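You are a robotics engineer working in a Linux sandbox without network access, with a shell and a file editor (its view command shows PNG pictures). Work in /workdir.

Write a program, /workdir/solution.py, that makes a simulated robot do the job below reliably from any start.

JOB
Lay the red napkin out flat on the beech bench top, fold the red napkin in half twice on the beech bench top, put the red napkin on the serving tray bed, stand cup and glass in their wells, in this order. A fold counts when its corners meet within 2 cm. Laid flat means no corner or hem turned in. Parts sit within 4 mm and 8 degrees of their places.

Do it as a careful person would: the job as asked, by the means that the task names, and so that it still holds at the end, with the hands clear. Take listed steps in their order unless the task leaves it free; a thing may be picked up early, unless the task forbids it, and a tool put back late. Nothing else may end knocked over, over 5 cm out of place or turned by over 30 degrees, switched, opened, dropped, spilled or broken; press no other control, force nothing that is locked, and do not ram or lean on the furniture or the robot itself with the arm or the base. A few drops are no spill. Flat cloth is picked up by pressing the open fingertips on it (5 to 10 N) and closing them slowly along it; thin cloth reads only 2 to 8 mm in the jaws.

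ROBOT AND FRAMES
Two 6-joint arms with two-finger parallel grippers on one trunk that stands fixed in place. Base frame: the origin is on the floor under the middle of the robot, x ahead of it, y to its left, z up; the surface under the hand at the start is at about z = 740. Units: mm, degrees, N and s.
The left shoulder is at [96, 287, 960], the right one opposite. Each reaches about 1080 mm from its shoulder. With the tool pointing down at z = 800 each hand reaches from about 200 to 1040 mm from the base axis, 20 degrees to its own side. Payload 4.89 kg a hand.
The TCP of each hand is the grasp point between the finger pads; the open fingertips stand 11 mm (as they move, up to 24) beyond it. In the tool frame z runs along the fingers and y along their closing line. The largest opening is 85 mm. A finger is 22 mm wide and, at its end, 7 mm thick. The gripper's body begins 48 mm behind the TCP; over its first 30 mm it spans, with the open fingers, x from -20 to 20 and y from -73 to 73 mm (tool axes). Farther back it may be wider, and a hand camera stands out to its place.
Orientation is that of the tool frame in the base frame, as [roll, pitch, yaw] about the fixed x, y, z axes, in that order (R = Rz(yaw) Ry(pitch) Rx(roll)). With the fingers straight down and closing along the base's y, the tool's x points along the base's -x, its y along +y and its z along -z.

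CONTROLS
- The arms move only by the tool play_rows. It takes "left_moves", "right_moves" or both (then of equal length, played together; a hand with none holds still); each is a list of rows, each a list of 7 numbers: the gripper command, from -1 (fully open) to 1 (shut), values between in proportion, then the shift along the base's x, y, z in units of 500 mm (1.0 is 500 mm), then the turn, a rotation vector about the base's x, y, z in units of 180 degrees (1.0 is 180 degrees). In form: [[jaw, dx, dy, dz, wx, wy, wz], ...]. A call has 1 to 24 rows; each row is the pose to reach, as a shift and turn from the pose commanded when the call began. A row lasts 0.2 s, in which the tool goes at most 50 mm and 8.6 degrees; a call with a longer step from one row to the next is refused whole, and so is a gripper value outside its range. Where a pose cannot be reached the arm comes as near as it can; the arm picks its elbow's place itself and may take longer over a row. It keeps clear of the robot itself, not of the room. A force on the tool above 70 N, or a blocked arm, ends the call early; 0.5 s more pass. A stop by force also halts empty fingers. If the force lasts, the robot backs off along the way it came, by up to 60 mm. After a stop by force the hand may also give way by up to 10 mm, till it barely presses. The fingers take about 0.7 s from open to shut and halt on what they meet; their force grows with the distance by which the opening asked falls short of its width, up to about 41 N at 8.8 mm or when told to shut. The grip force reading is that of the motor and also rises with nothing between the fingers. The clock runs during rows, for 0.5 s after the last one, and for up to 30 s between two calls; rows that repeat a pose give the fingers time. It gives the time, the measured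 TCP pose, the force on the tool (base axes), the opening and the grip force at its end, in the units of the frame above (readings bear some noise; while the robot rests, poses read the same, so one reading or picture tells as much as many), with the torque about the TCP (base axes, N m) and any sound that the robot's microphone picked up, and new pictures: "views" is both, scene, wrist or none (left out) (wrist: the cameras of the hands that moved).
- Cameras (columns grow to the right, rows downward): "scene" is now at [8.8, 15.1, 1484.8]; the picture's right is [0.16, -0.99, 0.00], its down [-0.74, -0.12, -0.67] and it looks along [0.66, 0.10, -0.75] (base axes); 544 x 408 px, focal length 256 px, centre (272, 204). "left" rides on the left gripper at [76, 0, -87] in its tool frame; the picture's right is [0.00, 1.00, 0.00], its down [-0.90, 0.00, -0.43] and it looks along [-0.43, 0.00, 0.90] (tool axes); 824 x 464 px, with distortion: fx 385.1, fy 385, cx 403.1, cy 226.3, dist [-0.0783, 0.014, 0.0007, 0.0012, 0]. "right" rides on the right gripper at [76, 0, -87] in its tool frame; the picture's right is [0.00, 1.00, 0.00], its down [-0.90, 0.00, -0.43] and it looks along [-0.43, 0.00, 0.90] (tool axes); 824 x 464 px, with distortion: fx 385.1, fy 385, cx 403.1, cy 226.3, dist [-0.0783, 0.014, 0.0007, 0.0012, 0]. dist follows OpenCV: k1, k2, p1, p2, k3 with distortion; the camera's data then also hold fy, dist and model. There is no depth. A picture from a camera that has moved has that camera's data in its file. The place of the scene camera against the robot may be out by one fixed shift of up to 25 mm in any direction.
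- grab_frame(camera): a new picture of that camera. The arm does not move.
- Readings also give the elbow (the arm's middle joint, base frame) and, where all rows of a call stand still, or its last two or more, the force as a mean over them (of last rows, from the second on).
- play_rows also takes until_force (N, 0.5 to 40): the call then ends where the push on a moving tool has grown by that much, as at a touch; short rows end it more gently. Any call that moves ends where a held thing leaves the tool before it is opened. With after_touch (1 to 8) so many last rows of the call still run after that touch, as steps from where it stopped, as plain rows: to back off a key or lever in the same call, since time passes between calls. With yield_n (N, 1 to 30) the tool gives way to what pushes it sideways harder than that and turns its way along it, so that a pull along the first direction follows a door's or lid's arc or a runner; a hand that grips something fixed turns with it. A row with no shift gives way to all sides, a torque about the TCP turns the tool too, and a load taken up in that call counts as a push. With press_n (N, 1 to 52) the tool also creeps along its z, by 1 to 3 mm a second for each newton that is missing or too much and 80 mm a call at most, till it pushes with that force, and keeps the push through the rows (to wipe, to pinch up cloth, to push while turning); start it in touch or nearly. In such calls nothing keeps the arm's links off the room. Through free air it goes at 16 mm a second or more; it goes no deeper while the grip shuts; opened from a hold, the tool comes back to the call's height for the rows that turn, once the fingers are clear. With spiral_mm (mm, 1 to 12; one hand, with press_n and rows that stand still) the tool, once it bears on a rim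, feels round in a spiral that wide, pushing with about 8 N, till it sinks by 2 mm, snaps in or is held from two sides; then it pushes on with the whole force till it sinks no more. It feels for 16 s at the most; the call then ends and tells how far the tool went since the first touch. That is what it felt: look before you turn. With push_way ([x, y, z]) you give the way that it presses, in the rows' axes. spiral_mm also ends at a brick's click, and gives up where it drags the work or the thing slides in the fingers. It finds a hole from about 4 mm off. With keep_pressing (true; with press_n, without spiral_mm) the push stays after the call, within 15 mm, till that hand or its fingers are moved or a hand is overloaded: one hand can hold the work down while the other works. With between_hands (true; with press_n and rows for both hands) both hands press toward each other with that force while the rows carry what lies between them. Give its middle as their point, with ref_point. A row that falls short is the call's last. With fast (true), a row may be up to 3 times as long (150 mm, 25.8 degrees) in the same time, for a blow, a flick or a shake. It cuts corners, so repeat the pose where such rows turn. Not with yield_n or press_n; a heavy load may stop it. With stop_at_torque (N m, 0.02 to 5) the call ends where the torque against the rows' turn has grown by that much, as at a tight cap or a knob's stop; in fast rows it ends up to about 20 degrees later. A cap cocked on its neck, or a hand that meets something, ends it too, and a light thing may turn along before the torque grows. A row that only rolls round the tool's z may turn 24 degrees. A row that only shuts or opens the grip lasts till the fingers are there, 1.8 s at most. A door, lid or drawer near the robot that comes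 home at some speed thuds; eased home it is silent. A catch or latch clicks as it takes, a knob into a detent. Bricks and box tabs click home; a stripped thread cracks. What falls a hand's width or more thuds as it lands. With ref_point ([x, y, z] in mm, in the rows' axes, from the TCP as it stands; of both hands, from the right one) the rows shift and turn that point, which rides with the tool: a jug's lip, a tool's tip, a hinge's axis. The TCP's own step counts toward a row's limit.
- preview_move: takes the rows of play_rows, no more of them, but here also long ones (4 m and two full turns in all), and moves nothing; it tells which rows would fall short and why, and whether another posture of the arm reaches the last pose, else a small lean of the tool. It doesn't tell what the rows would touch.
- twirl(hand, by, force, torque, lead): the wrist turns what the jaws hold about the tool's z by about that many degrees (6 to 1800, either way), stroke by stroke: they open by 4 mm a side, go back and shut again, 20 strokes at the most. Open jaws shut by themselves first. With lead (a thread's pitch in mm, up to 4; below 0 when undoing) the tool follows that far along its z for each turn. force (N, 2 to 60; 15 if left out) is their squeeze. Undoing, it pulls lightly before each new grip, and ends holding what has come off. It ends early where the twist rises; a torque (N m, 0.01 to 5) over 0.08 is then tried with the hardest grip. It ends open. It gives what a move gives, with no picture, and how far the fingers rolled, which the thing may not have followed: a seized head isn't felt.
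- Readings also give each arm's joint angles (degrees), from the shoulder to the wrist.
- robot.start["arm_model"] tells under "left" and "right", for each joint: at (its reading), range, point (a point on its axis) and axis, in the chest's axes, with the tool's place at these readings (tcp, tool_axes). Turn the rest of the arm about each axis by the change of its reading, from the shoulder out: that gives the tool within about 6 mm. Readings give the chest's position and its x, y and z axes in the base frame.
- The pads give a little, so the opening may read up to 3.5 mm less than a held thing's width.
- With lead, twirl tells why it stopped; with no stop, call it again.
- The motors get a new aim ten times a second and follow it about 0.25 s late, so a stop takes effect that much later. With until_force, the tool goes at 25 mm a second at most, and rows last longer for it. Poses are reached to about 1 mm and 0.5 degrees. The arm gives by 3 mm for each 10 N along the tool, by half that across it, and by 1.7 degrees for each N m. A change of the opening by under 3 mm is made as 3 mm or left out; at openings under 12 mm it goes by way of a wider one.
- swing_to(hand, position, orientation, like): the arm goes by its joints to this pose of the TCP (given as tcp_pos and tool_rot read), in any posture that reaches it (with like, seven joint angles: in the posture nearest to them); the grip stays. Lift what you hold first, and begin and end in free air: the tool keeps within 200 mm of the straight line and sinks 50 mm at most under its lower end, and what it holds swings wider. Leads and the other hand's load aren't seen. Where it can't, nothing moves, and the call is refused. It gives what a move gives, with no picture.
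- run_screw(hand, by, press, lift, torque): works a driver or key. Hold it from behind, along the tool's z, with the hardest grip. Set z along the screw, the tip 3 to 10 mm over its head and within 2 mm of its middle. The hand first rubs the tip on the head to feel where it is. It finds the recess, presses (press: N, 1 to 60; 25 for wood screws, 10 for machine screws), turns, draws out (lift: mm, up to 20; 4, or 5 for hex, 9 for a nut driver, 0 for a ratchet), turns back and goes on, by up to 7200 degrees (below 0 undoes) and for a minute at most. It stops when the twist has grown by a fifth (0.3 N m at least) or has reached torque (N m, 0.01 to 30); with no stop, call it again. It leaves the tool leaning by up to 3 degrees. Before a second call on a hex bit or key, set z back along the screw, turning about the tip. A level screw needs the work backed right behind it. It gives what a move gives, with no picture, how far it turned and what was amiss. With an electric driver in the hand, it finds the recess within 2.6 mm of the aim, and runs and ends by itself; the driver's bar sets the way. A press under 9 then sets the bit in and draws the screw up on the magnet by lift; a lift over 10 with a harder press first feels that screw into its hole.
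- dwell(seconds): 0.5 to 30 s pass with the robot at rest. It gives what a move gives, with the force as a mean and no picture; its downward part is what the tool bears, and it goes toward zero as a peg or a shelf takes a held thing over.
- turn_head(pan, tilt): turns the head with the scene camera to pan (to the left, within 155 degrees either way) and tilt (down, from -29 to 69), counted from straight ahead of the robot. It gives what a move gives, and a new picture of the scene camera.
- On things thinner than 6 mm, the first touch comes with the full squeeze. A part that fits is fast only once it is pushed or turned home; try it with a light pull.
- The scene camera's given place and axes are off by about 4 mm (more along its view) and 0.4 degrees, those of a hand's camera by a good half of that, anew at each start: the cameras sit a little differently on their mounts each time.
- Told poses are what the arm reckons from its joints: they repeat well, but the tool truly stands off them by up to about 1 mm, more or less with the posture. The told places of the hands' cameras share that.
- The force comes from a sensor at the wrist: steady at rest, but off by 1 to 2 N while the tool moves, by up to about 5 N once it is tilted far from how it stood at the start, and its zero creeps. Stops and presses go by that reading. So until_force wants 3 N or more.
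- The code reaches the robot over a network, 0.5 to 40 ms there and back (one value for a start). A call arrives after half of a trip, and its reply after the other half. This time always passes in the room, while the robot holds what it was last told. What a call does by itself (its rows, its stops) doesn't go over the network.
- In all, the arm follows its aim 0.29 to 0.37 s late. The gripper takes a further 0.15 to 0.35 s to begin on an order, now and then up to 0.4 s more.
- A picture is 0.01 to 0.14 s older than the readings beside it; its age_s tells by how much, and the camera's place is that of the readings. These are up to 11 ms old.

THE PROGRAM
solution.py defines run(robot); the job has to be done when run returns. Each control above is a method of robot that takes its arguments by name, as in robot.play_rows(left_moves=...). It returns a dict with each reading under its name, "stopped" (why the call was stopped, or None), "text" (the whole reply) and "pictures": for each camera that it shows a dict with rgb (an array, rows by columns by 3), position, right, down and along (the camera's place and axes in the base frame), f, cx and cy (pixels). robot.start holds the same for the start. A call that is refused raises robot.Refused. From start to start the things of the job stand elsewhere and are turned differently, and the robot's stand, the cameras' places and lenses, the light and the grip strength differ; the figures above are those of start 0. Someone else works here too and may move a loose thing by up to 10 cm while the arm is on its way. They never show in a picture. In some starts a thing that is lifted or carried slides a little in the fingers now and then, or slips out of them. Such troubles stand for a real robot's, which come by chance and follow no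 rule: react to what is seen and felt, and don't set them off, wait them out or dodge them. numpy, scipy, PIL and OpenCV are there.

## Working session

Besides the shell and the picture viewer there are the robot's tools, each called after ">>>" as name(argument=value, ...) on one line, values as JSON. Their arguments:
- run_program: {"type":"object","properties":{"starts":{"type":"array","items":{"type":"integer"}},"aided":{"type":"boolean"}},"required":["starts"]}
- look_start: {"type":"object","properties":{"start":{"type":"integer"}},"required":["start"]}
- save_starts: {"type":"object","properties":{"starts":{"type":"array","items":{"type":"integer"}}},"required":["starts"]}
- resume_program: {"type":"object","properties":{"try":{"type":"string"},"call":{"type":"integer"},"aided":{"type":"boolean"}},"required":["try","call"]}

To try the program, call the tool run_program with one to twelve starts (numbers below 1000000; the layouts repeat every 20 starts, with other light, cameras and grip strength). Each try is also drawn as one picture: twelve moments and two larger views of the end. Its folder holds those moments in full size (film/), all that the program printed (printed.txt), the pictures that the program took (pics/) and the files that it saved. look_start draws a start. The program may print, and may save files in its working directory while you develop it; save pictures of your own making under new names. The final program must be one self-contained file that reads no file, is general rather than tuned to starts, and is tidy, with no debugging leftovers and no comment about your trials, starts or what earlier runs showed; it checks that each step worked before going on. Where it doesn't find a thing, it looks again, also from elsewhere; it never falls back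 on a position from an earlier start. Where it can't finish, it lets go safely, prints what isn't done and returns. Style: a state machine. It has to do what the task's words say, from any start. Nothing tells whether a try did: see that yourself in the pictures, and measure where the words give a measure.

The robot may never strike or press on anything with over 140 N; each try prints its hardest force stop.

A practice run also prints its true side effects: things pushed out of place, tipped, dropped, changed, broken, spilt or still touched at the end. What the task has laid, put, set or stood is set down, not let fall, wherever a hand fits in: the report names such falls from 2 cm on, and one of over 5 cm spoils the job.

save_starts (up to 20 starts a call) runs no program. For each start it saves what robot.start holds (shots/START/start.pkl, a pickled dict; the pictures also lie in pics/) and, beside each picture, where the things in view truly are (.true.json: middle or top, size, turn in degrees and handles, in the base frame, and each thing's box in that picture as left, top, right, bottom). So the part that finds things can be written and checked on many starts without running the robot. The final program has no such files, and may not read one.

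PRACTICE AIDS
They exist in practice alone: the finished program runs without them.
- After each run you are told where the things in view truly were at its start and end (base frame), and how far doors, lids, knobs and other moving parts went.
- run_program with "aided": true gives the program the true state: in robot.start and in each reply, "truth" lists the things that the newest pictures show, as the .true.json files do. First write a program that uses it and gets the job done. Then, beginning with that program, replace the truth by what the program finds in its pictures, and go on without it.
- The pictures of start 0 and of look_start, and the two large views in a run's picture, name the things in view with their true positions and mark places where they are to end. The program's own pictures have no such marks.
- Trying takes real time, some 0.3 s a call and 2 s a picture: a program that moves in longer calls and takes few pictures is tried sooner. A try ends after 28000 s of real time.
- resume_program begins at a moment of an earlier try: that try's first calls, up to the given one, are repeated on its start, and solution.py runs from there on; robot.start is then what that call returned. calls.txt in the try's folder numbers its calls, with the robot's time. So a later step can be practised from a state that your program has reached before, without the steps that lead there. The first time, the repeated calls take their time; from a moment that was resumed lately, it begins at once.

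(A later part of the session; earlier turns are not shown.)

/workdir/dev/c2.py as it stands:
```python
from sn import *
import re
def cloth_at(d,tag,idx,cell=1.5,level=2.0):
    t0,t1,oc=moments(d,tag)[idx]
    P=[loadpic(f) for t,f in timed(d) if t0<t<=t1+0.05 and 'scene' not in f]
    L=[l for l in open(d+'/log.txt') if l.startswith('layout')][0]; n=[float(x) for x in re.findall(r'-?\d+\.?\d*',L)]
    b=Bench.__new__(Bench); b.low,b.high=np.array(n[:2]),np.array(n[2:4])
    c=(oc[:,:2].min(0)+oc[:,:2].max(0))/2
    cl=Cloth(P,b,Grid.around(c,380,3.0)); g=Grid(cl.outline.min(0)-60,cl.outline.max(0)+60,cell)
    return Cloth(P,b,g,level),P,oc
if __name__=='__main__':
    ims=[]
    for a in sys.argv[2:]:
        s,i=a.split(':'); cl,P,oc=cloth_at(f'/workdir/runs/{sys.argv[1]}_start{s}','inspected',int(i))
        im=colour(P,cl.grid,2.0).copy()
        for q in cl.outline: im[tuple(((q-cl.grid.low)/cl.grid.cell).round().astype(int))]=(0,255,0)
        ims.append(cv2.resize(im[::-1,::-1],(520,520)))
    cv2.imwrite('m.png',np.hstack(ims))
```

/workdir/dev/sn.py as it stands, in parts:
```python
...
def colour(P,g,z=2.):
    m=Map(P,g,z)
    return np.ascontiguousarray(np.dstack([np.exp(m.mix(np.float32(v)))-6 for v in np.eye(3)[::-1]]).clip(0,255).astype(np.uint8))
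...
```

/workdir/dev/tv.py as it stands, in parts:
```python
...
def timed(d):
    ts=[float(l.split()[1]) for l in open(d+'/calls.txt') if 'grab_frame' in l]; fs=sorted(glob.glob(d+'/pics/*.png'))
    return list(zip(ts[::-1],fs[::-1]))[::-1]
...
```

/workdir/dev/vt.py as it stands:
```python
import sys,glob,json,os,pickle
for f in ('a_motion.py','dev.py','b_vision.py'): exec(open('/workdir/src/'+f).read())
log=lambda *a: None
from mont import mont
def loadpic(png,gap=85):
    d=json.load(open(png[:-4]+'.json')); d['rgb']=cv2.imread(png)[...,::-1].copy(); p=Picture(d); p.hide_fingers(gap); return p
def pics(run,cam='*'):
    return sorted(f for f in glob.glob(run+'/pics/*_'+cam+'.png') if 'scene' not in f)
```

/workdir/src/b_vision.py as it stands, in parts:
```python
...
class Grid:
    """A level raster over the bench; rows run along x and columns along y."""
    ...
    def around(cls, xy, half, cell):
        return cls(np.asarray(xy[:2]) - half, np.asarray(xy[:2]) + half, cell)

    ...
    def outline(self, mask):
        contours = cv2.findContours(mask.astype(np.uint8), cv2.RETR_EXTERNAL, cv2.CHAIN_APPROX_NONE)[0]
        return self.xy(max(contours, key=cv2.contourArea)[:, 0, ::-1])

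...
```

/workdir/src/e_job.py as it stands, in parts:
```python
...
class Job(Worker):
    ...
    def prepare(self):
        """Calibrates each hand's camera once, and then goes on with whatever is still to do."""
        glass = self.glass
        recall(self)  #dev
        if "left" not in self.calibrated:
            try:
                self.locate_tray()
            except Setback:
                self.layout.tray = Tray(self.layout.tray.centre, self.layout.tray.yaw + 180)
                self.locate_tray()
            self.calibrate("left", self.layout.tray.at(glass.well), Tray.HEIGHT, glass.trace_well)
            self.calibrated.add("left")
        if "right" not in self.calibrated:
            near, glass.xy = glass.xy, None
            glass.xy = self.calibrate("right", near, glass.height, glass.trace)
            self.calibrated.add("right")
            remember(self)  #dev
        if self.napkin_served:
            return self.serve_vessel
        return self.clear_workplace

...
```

```bash
cd /workdir/dev; python3 fd.py 108 2>&1 | cut -c1-230; cd ../runs; for s in 2010 2011 2018 2006 2008; do echo "--- $s"; grep -E "^==|SETBACK|fold1|quad share|relay side|fold2" 108_start$s/log.txt | sed -E 's/corners.*\]\]//' | cut -c1-170 | awk '/^==/{printf "%s@%d ", $2,$3; next}{print ""; print "   " $0}'; echo; done | sed 's/clear_workplace/cw/g'
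```

```text
108 2003 R  FO(-7,-1,-1) FO(-5,1,-6) FO(-3,2,-8) co(-8,-1,-3) bo(-9,-0,-3) ne(13,0,0) do(13,-2,0) sp(12,-1,-1) pi(13,-2,-1) fr(10,-1,0)
108 2004 R  FO(-2,-0,0) FO(-2,-1,-2) co(-6,0,-3) bo(-6,0,-3) ne(15,0,-1) do(17,-3,-2) sp(18,-3,-1) pi(18,-3,-1) fr(18,-7,-6)
108 2005 R  FO(-3,-0,-1) FO(-3,2,-3) co(-5,1,-3) bo(-6,0,-3) ne(13,0,-2) do(13,0,-3) sp(13,0,-2) pi(13,-1,-2) fr(13,-5,1)
108 2006 R  FO(-7,5,1) FO(-6,3,2) co(-6,1,-1) bo(-6,0,-1) ne(1,0,-1) do(1,0,-1) sp(1,0,-2) pi(1,0,-2) fr(8,1,-4)
108 2007 R  FO(-3,1,0) FO(2,3,-8) co(-6,0,-3) bo(-6,0,-3) ne(13,1,-1) do(14,-0,-2) sp(14,-0,-3) pi(14,-1,-3) fr(1,-10,3)
108 2008 L  FO(5,-2,-3) FO(5,-3,4) co(10,-2,8) bo(11,-2,8) ne(-17,-1,4) do(-16,0,5) sp(-17,-1,5) pi(-17,-0,5) fr(-8,-6,9)
108 2012 L  FO(-0,-2,-1) FO(7,2,-7) co(1,20,-18) bo(1,20,-19) ne(4,16,-18) do(4,15,-18) sp(4,16,-18) pi(4,16,-18) fr(6,17,11)
108 2015 R  FO(-2,2,1) FO(-0,2,-5) co(-5,1,-4) bo(-5,2,-3) ne(19,-3,1) do(18,-6,1) sp(19,-6,0) pi(19,-5,0) fr(10,-3,-4)
108 2016 R  FO(-4,-0,-1) FO(-1,3,-5) co(-5,-1,-3) bo(-5,-1,-2) ne(16,1,-1) do(16,-2,0) sp(16,-2,0) pi(16,-2,0) fr(12,-8,0)
--- 2010
survey@0 prepare@4 cw@4 cw@24 cw@55 cw@75 cw@103 look_at_napkin@103 inspect@103 
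   quad share 0.375 sides [284.2 263.2 249.   82. ] diag [290.6 317.7] blunt [ 2.5 17.5  0.8  1.1] dents [ 18.5 -10.8   6.8   1.8] 
open_heap@107 draw_out@107 inspect@141 
   quad share 0.445 sides [338.7  83.6 404.2  52.8] diag [388.  364.1] blunt [4.3 1.1 1.9 2.4] dents [  0.6   2.7 -21.2   5.1] 
open_heap@143 inspect@171 
   quad share 0.672 sides [361.1 352.   96.6 408.2] diag [476.1 365. ] blunt [16.5  3.9  4.4  1. ] dents [ 3.6 -1.3  2.2  5. ] 
relay@177 
   relay side 1 [ 15.2  -7.2 103.5  59.4] [ 682. -156.] -180.0
inspect@207 
   quad share 0.856 sides [345.4 302.9 323.5 342.8] diag [435.1 491.5] blunt [4.6 5.3 4.2 2.5] dents [-1.9 46.   4.8  4.3] 
relay@217 
   relay side 2 [30.5 46.5 -1.8 11.6] [ 682. -156.] 0.0
inspect@249 
   quad share 0.96 sides [343.8 341.2 337.1 342.1] diag [474.7 489.8] blunt [0.7 2.2 0.5 8. ] dents [ 1.4  2.4 13.   7. ] 
relay@259 
   relay side 0 [-14.3   6.4  39.3  15.7] [ 682. -186.] -180.0
inspect@291 
   quad share 0.899 sides [327.7 310.1 286.4 342.4] diag [430.4 463.3] blunt [3.5 0.7 1.3 8.9] dents [-7.  -8.  16.4  8.2] 
relay@297 
   relay side 1 [28.1  8.5 19.6 19.2] [ 682. -216.] -90.0
inspect@330 
   quad share 0.94 sides [356.1 352.3 285.1 352.4] diag [446.6 501.7] blunt [2.6 4.1 0.7 3.8] dents [ 4.2 -0.4 10.1 12.6] 
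relay@337 
   relay side 3 [ 6.6 25.4 36.  -6. ] [ 682. -156.] 0.0
inspect@370 
   quad share 0.967 sides [349.8 304.4 335.5 347.2] diag [500.2 442.7] blunt [2.5 7.5 3.2 0.3] dents [-9.6  8.2 12.3  2.3] 
smooth_corners@379 inspect@416 
   quad share 0.99 sides [356.9 310.7 336.9 349.5] diag [505.  450.2] blunt [3.5 9.2 1.2 0.6] dents [-7.3 10.7  8.3  2.1] 
relay@423 
   relay side 0 [-8.5 28.1 30.3  7. ] [ 682. -186.] -180.0
inspect@452 
--- 2011
survey@0 prepare@4 cw@4 cw@42 cw@60 cw@95 look_at_napkin@95 inspect@95 
   quad share 0.358 sides [274.1 231.4 242.7  83.6] diag [283.7 302.6] blunt [2.4 8.4 1.1 2. ] dents [  3.3 -10.6   5.6   2. ] 
open_heap@98 inspect@133 
   quad share 0.754 sides [327.5 319.4 275.9 285.3] diag [426.7 425.2] blunt [11.   2.   1.3  1.6] dents [ 8.1  1.4 -0.1 11.8] 
relay@139 
   relay side 1 [24.3 -5.6 30.1 60. ] [ 512. -142.] -180.0
inspect@169 
   quad share 0.967 sides [361.6 350.1 348.5 345.9] diag [498.8 495.4] blunt [5.5 6.7 3.3 1.8] dents [13.  23.   0.4  9.6] 
relay@178 
   relay side 3 [22.9 41.5  5.2 -6.6] [ 602. -142.] 0.0
inspect@208 
   quad share 0.93 sides [325.9 350.9 347.7 352.5] diag [507.3 465.4] blunt [14.1  5.2  3.4  2.1] dents [51.7 -3.8  1.6 17.8] 
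relay@214 
   relay side 1 [ 52.3 -13.    7.7  45.9] [ 512. -142.] -180.0
inspect@242 
   quad share 0.977 sides [342.9 346.1 337.2 354.7] diag [491.9 484.5] blunt [8.5 4.  0.5 2.7] dents [14.7  3.4  1.4  8.4] 
smooth_corners@250 inspect@286 
   quad share 0.996 sides [355.8 352.6 355.3 355.3] diag [508.7 494.5] blunt [10.4  3.9  3.   3.7] dents [16.4  6.6  1.5 10.1] 
square_up@292 inspect@304 
   quad share 0.974 sides [355.5 351.8 357.7 355.1] diag [493.7 510.4] blunt [9.4 7.1 2.7 5.8] dents [17.3  9.   3.3 15.2] 
relay@309 
   relay side 3 [27.1 34.9 12.7  4.5] [ 602. -142.] 0.0
inspect@337 
   quad share 0.972 sides [351.8 343.3 351.  356.5] diag [493.5 498.1] blunt [ 3.9  1.5  4.4 11.3] dents [ 3.7  3.1 14.4 16.5] 
smooth_corners@347 inspect@383 
   quad share 0.977 sides [354.3 354.  350.7 361. ] diag [500.6 503.6] blunt [ 4.9  2.4  4.9 14.4] dents [ 4.8  2.8 18.8 18.8] 
relay@389 
   relay side 0 [-8.8 10.2 48.9 32.4] [ 512. -142.] -180.0
inspect@417 
   quad share 0.962 sides [353.9 337.2 352.7 350.7] diag [495.5 490.6] blunt [6.6 0.5 3.  9.6] dents [ 7.   3.1 10.  17. ] 
smooth_corners@426 inspect@462 
--- 2018
survey@0 prepare@4 cw@4 cw@36 cw@54 cw@89 look_at_napkin@89 inspect@89 
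   quad share 0.383 sides [280.1 252.2 248.9  85.1] diag [293.8 310.4] blunt [3.  8.2 2.  2.5] dents [  9.2 -12.2   8.4   1.4] 
open_heap@92 inspect@129 
   quad share 0.876 sides [339.7 348.9 283.1 366.7] diag [499.5 446. ] blunt [7.1 5.9 1.2 3.9] dents [23.1  4.7 -0.9 11.8] 
relay@135 
   relay side 1 [ 25.8 -10.1  28.5  42.4] [ 544. -120.] -180.0
inspect@165 
   quad share 0.999 sides [353.4 352.7 343.9 353.1] diag [487.8 504.1] blunt [ 5.4  2.   3.  10.1] dents [ 8.6 -1.4 10.1 14.2] 
smooth_corners@176 inspect@213 
   quad share 1.013 sides [356.5 354.3 355.  363.8] diag [492.3 518.3] blunt [ 5.8  2.3  3.  13.3] dents [ 6.  -0.1 12.9 19.6] 
relay@218 
   relay side 2 [33.2  5.9  4.4 34. ] [ 604. -150.] 0.0
inspect@248 
   quad share 1.017 sides [353.8 359.2 345.3 354.6] diag [510.3 488.4] blunt [7.  4.6 2.5 1.4] dents [18.6  1.2  0.6  6.5] 
smooth_corners@253 inspect@288 
   quad share 1.024 sides [357.7 359.3 357.  353.9] diag [510.7 498.9] blunt [6.1 4.4 1.7 3.1] dents [16.2  0.5  1.8 11.8] 
square_up@294 inspect@305 
   quad share 1.019 sides [358.3 360.2 360.5 359.3] diag [505.2 511.7] blunt [5.7 6.5 3.1 4.2] dents [17.5  5.2  2.4 13.7] 
first_fold@310 check_first_fold@339 
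   fold1 lengths [363.3 361. ] widths [180.7 179.9] skew -11.2 share 0.52 blunt [6.7 1.6 4.2 2.5] dents [ 1.8  5.7 11.2  8.6]  overhang -69 slant 90
check_first_fold@357 
   fold1 lengths [363.3 363.4] widths [180.3 178.5] skew -11.0 share 0.491 blunt [4.8 0.3 5.3 2.6] dents [ 2.3 -3.1 10.8  8.3]  overhang 50 slant 29
take_corner@365 second_fold@382 
   SETBACK the fingers closed on nothing
second_fold@397 
   SETBACK the fingers closed on nothing
second_fold@408 
   SETBACK the fingers closed on nothing
recover@418 survey@421 prepare@432 cw@432 look_at_napkin@432 inspect@432 
   quad share 0.49 sides [301.7 190.7 363.1 178.6] diag [413.7 340.9] blunt [4.8 0.  4.7 3.1] dents [ 2.6 -3.   8.2  8.6] 
open_heap@438 inspect@470 
--- 2006
survey@0 prepare@4 cw@4 cw@41 cw@60 cw@91 look_at_napkin@91 inspect@91 
   quad share 0.37 sides [287.9 301.1 251.5  83.4] diag [294.  331.2] blunt [ 3.4 46.5  2.8  2.8] dents [ 47.3 -14.5   7.2   1.9] 
open_heap@96 inspect@134 
   quad share 0.741 sides [314.7 305.6 278.6 323.3] diag [451.2 411.6] blunt [11.5  3.7  2.1  2.5] dents [42.5  1.8  2.6  7.4] 
relay@140 
   relay side 1 [45.5  1.7 31.5 46.6] [596.   4.] -180.0
inspect@175 
   quad share 0.986 sides [353.7 349.6 337.3 347.3] diag [475.8 505. ] blunt [ 1.8  0.8  3.6 13. ] dents [-5.1 -1.9 22.7 13.3] 
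smooth_corners@184 inspect@220 
   quad share 0.994 sides [357.9 357.1 337.6 351.9] diag [487.3 505.6] blunt [4.3 1.7 2.6 7.6] dents [-1.1 -3.1 18.3 15.2] 
square_up@226 inspect@238 
   quad share 0.998 sides [357.4 358.8 358.7 371.2] diag [509.8 512.8] blunt [21.1 11.1  1.6  4.5] dents [28.1  3.7  1.9 16.4] 
relay@243 
   relay side 2 [49.6 37.4  9.7 20.9] [596.   4.] 0.0
inspect@276 
   quad share 0.971 sides [350.6 349.5 344.6 354.8] diag [501.1 488.4] blunt [4.7 5.5 8.7 1.1] dents [12.1 15.5 -0.6  6.8] 
smooth_corners@285 inspect@321 
   quad share 0.988 sides [358.1 361.4 356.  358.3] diag [510.6 503.2] blunt [6.2 7.9 6.  1.5] dents [14.3 16.5  4.  12.8] 
square_up@326 inspect@339 
   quad share 0.993 sides [360.5 362.7 359.7 358.2] diag [505.3 513.7] blunt [6.5 8.3 3.6 3.7] dents [14.9 18.   4.4 16.2] 
first_fold@344 check_first_fold@375 
   fold1 lengths [373.6 362. ] widths [179.  180.5] skew 7.0 share 0.53 blunt [8.4 4.9 3.3 2.7] dents [ 1.4  2.5 10.4  8.3]  overhang -73 slant -91
check_first_fold@395 
   fold1 lengths [373.5 362.9] widths [179.5 181.9] skew 6.9 share 0.51 blunt [2.7 0.4 5.  3.7] dents [-5.9  2.8  2.9  8.8]  overhang 49 slant -29
take_corner@400 second_fold@414 check_second_fold@452 
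--- 2008
survey@0 prepare@4 cw@4 cw@36 cw@54 cw@88 look_at_napkin@88 inspect@88 
   quad share 0.361 sides [267.3 230.  244.8  83.3] diag [287.3 294.4] blunt [2.1 4.4 1.5 2.5] dents [  0.9 -10.4   6.7   1.1] 
open_heap@93 inspect@125 
   quad share 0.694 sides [333.8 291.5 248.5 272.4] diag [417.3 387.6] blunt [10.7  1.   1.3  0.3] dents [-4.5  2.8  0.7  7.1] 
relay@132 
   relay side 1 [10.9  4.2 41.5 60.5] [ 512. -254.] -165.0
inspect@165 
   quad share 0.822 sides [346.5 287.8 348.5 293.9] diag [460.6 445.5] blunt [6.6 0.1 5.1 2.3] dents [ 5.4 10.7 -1.3 11.2] 
relay@171 
   relay side 2 [11.5 51.2  6.6 13.2] [ 512. -254.] -165.0
inspect@205 
   quad share 0.977 sides [354.7 345.1 349.9 348.8] diag [485.2 503.6] blunt [ 3.8  5.3  2.2 11.7] dents [-6.8  7.  11.5 16. ] 
smooth_corners@211 inspect@245 
   quad share 0.993 sides [349.  355.3 360.5 361.8] diag [500.4 508.3] blunt [ 5.1  7.5  4.8 12.1] dents [ 4.6 11.6 11.6 15.4] 
square_up@250 inspect@262 
   quad share 1.007 sides [353.8 356.6 356.4 364.3] diag [507.1 504.8] blunt [ 6.3  7.7  3.1 10.8] dents [ 6.5  0.4 13.1 16.9] 
first_fold@268 check_first_fold@296 
   fold1 lengths [366.  358.7] widths [175.6 180.8] skew 6.9 share 0.515 blunt [3.1 7.2 5.2 2.4] dents [3.2 5.5 5.8 9. ]  overhang -74 slant 91
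check_first_fold@314 
   fold1 lengths [365.4 357. ] widths [175.3 179.9] skew 7.7 share 0.49 blunt [7.2 0.4 2.5 2.5] dents [ 5.7 -5.   8.3  3.3]  overhang 50 slant 28
take_corner@321 second_fold@338 check_second_fold@373 
   fold2 sides [175.3 185.7 173.6 183.6] share 0.256 blunt [7.7 5.9 4.5 2.5] dents [11.7 -2.1  3.8  5.4] 
serve_napkin@377 check_second_fold@394 
   fold2 sides [173.3 189.9 177.7 185.7] share 0.258 blunt [ 4.   3.1 13.1  5.2] dents [ 3.2  7.3 12.8 -1.6] 
serve_napkin@396 check_served@436 
   fold2 sides [133.7 177.4 181.6 174.5] share 0.2 blunt [2.2 0.3 8.5 5.8] dents [21.5  6.4  3.8 23.8] 
inspect@443 
```

```bash
cd /workdir/dev; cat > c3.py <<'EOF'
from c2 import *
ims=[]
for a in sys.argv[2:]:
    s,i=a.split(':'); cl,P,oc=cloth_at(f'/workdir/runs/{sys.argv[1]}_start{s}','inspected',int(i))
    g=Grid.around(cl.centre,225,1.15); im=colour(P,g,2.0).copy()
    for q in cl.outline[::3]:
        k=((q-g.low)/g.cell).round().astype(int)
        if (k>=0).all() and (k<im.shape[0]).all(): im[tuple(k)]=(0,255,0)
    for q in oc: cv2.circle(im,tuple(((q[:2]-g.low)/g.cell)[::-1].astype(int).tolist()),2,(255,0,0),-1)
    im=np.ascontiguousarray(im[::-1,::-1][:390,:390]); cv2.putText(im,f'{a} {cl.area/350**2:.3f}',(100,200),0,0.55,(0,255,0),2); ims.append(im)
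while len(ims)%4: ims.append(ims[0]*0)
cv2.imwrite('m.png',np.vstack([np.hstack(ims[i:i+4]) for i in range(0,len(ims),4)]))
EOF
python3 c3.py 108 2006:4 2006:7 2008:5 2018:3 2011:4 2011:6 2011:8 2011:9 2010:4 2010:5 2010:7 2010:8
```

```text
(no output)
```

View /workdir/dev/m.png

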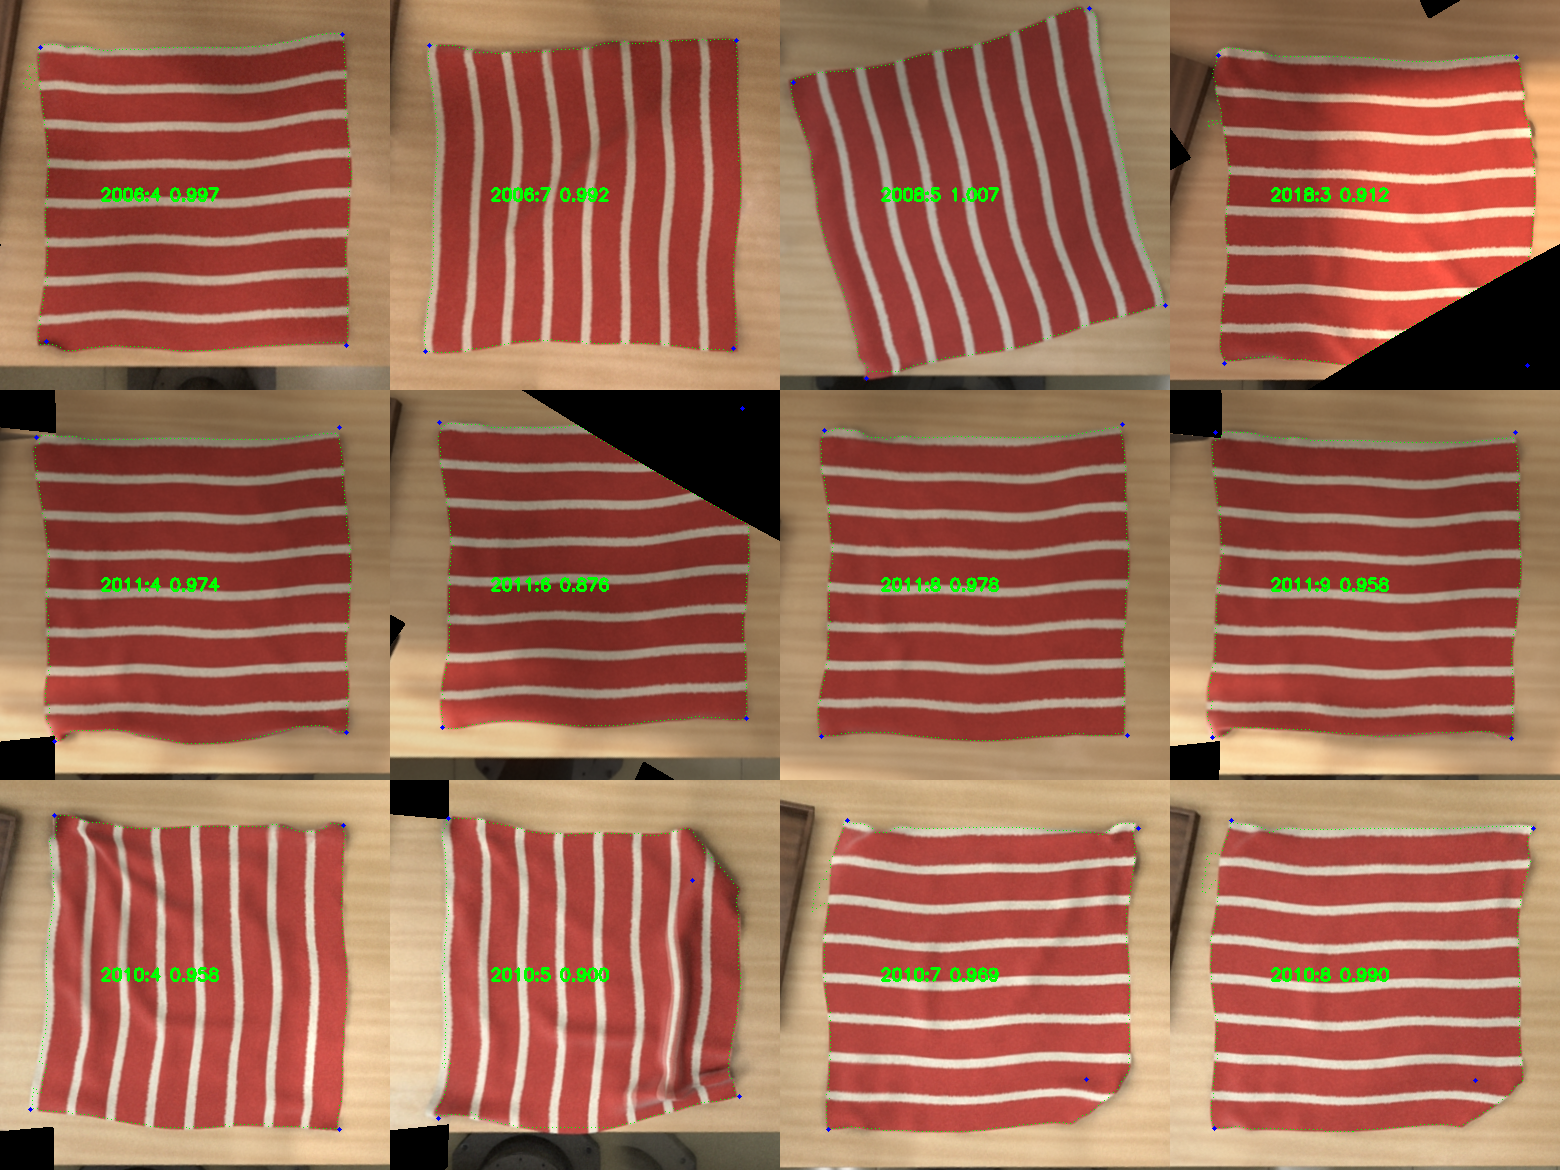

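```bash
cd /workdir/runs; grep -A22 "== take_corner" 108_start2018/log.txt | cut -c1-220; grep -E "fold1" 108_start2018/log.txt | tail -1 | cut -c100-300;  for s in 2008 2012 2004 2016; do grep -A12 "== second_fold" 108_start$s/log.txt | grep pinched | cut -c1-220; done; cd ../dev; python3 - <<'EOF'
from sn import *
d='/workdir/runs/108_start2018'
P=[(t,f) for t,f in timed(d) if 360<t<433 and 'scene' not in f]; print([(t,f[-13:]) for t,f in P])
P=[P[i] for i in (0,1,2,-3,-2,-1)]
ims=[cv2.resize(cv2.imread(f),(520,293)) for _,f in P]
cv2.imwrite('m1.png',np.vstack([np.hstack(ims[:3]),np.hstack(ims[3:])]))
EOF
PX=310 COLS=5 HALF=135 LAST=1 python3 tv.py 108 FOLD2,SERVED 2004 2005 2007 2008 2015 2016; cp m.png m2.png;  PX=310 COLS=5 HALF=135 LAST=1 python3 tv.py 105 FOLD2,SERVED 2001 2002 2009 2013 2018; python3 -c "
import cv2,numpy as np
a,b=cv2.imread('m2.png'),cv2.imread('m.png'); cv2.imwrite('m.png',np.vstack([a,b]))"
```

```text
== take_corner 365.0
  gain 0 wrong 2359
pinched t 381.8 | l [309.5, -134.9, 744.8, -171.0, 7.0, -44.6] F[0.1, 1.4, 1.3] gap 2.5 ff 33.7 | r [371.5, -265.5, 840.4, 29.0, 0.2, -0.1] F[0.9, -0.2, 0.5] gap 66.4 ff 0.0
T corner t 381.8 [[597, 50, 742], [596, 48, 743], [294, -111, 770], [308, -128, 751]] open 0.5 top 775.0 pairs [  2.4  29.1 344.3]
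== second_fold 382.7
pinched t 394.8 | l [316.5, -147.2, 755.5, -171.0, 7.1, -44.5] F[0.3, 2.2, 1.2] gap 2.5 ff 33.7 | r [371.1, -265.6, 742.0, 28.7, -0.2, 0.1] F[1.3, 0.5, 0.9] gap 0.0 ff 27.3
SETBACK the fingers closed on nothing
== second_fold 397.2
pinched t 405.0 | l [316.5, -147.3, 755.4, -171.0, 7.1, -44.5] F[-0.1, 1.7, 1.2] gap 2.5 ff 34.2 | r [370.9, -265.6, 741.9, 28.8, 0.2, 0.0] F[0.3, 0.5, 2.6] gap 0.0 ff 26.5
SETBACK the fingers closed on nothing
== second_fold 408.0
pinched t 415.9 | l [316.5, -147.3, 755.4, -171.0, 7.1, -44.5] F[0.0, 1.8, 1.0] gap 2.5 ff 33.8 | r [370.8, -265.7, 742.2, 28.9, -0.2, -0.0] F[-1.0, 0.3, 0.6] gap 0.0 ff 27.3
SETBACK the fingers closed on nothing
== recover 418.4
== survey 421.4
  tray score 0.71 0.57
layout [ 334. -450.] [1130.  742.] [566. 230.] 342 [844. 300.] [784. 450.] [ 488.  -110.8] [ 604. -160.]
== prepare 432.3
== clear_workplace 432.3
== look_at_napkin 432.3
== inspect 432.3
quad share 0.49 sides [301.7 190.7 363.1 178.6] diag [413.7 340.9] blunt [4.8 0.  4.7 3.1] dents [ 2.6 -3.   8.2  8.6] corners [[602.0, 52.0], [338.0, -95.0], [360.0, -284.0], [678.0, -109.0]]
T inspected t 438.5 [[596, 50, 742], [595, 47, 743], [306, -123, 707], [311, -127, 705]] open 0.51 top 756.0 pairs [  3.3   6.7 339.5]
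ts [ 2.3 -3.1 10.8  8.3] corners [[284.0, -122.0], [361.0, -285.0], [603.0, 53.0], [679.0, -109.0]] overhang 50 slant 29
pinched t 345.2 | l [265.6, -204.7, 755.0, -171.1, 5.8, -37.2] F[0.1, -1.6, 0.0] gap 1.9 ff 41.6 | r [334.2, -309.3, 742.7, 28.4, -3.5, -1.5] F[0.3, 0.9, 1.3] gap 1.9 ff 41.8
pinched t 365.6 | l [368.9, -127.6, 754.8, -170.9, 7.4, -44.6] F[2.5, -5.0, -0.4] gap 2.4 ff 29.9 | r [420.7, -242.5, 742.1, 28.6, -0.3, 0.5] F[-1.7, 3.3, 8.5] gap 2.0 ff 30.2
pinched t 316.2 | l [486.8, 191.8, 743.7, -28.5, -0.2, -0.5] F[-5.6, -11.8, 4.4] gap 1.9 ff 42.2 | r [417.8, 91.5, 755.5, 171.3, 7.2, 44.8] F[5.3, 9.6, -2.1] gap 1.9 ff 42.5
pinched t 320.6 | l [488.5, 189.1, 742.5, -27.7, -0.1, -0.8] F[-6.1, -11.4, 6.0] gap 2.2 ff 43.8 | r [417.9, 90.4, 755.2, 171.0, 7.1, 45.0] F[6.6, 10.8, -0.4] gap 2.2 ff 43.2
[(363.1, '200_right.png'), (365.0, '203_right.png'), (373.5, '207_right.png'), (379.3, '/210_left.png'), (430.4, '/235_left.png'), (430.4, '236_right.png'), (432.3, '/238_left.png'), (432.4, '239_right.png')]
```

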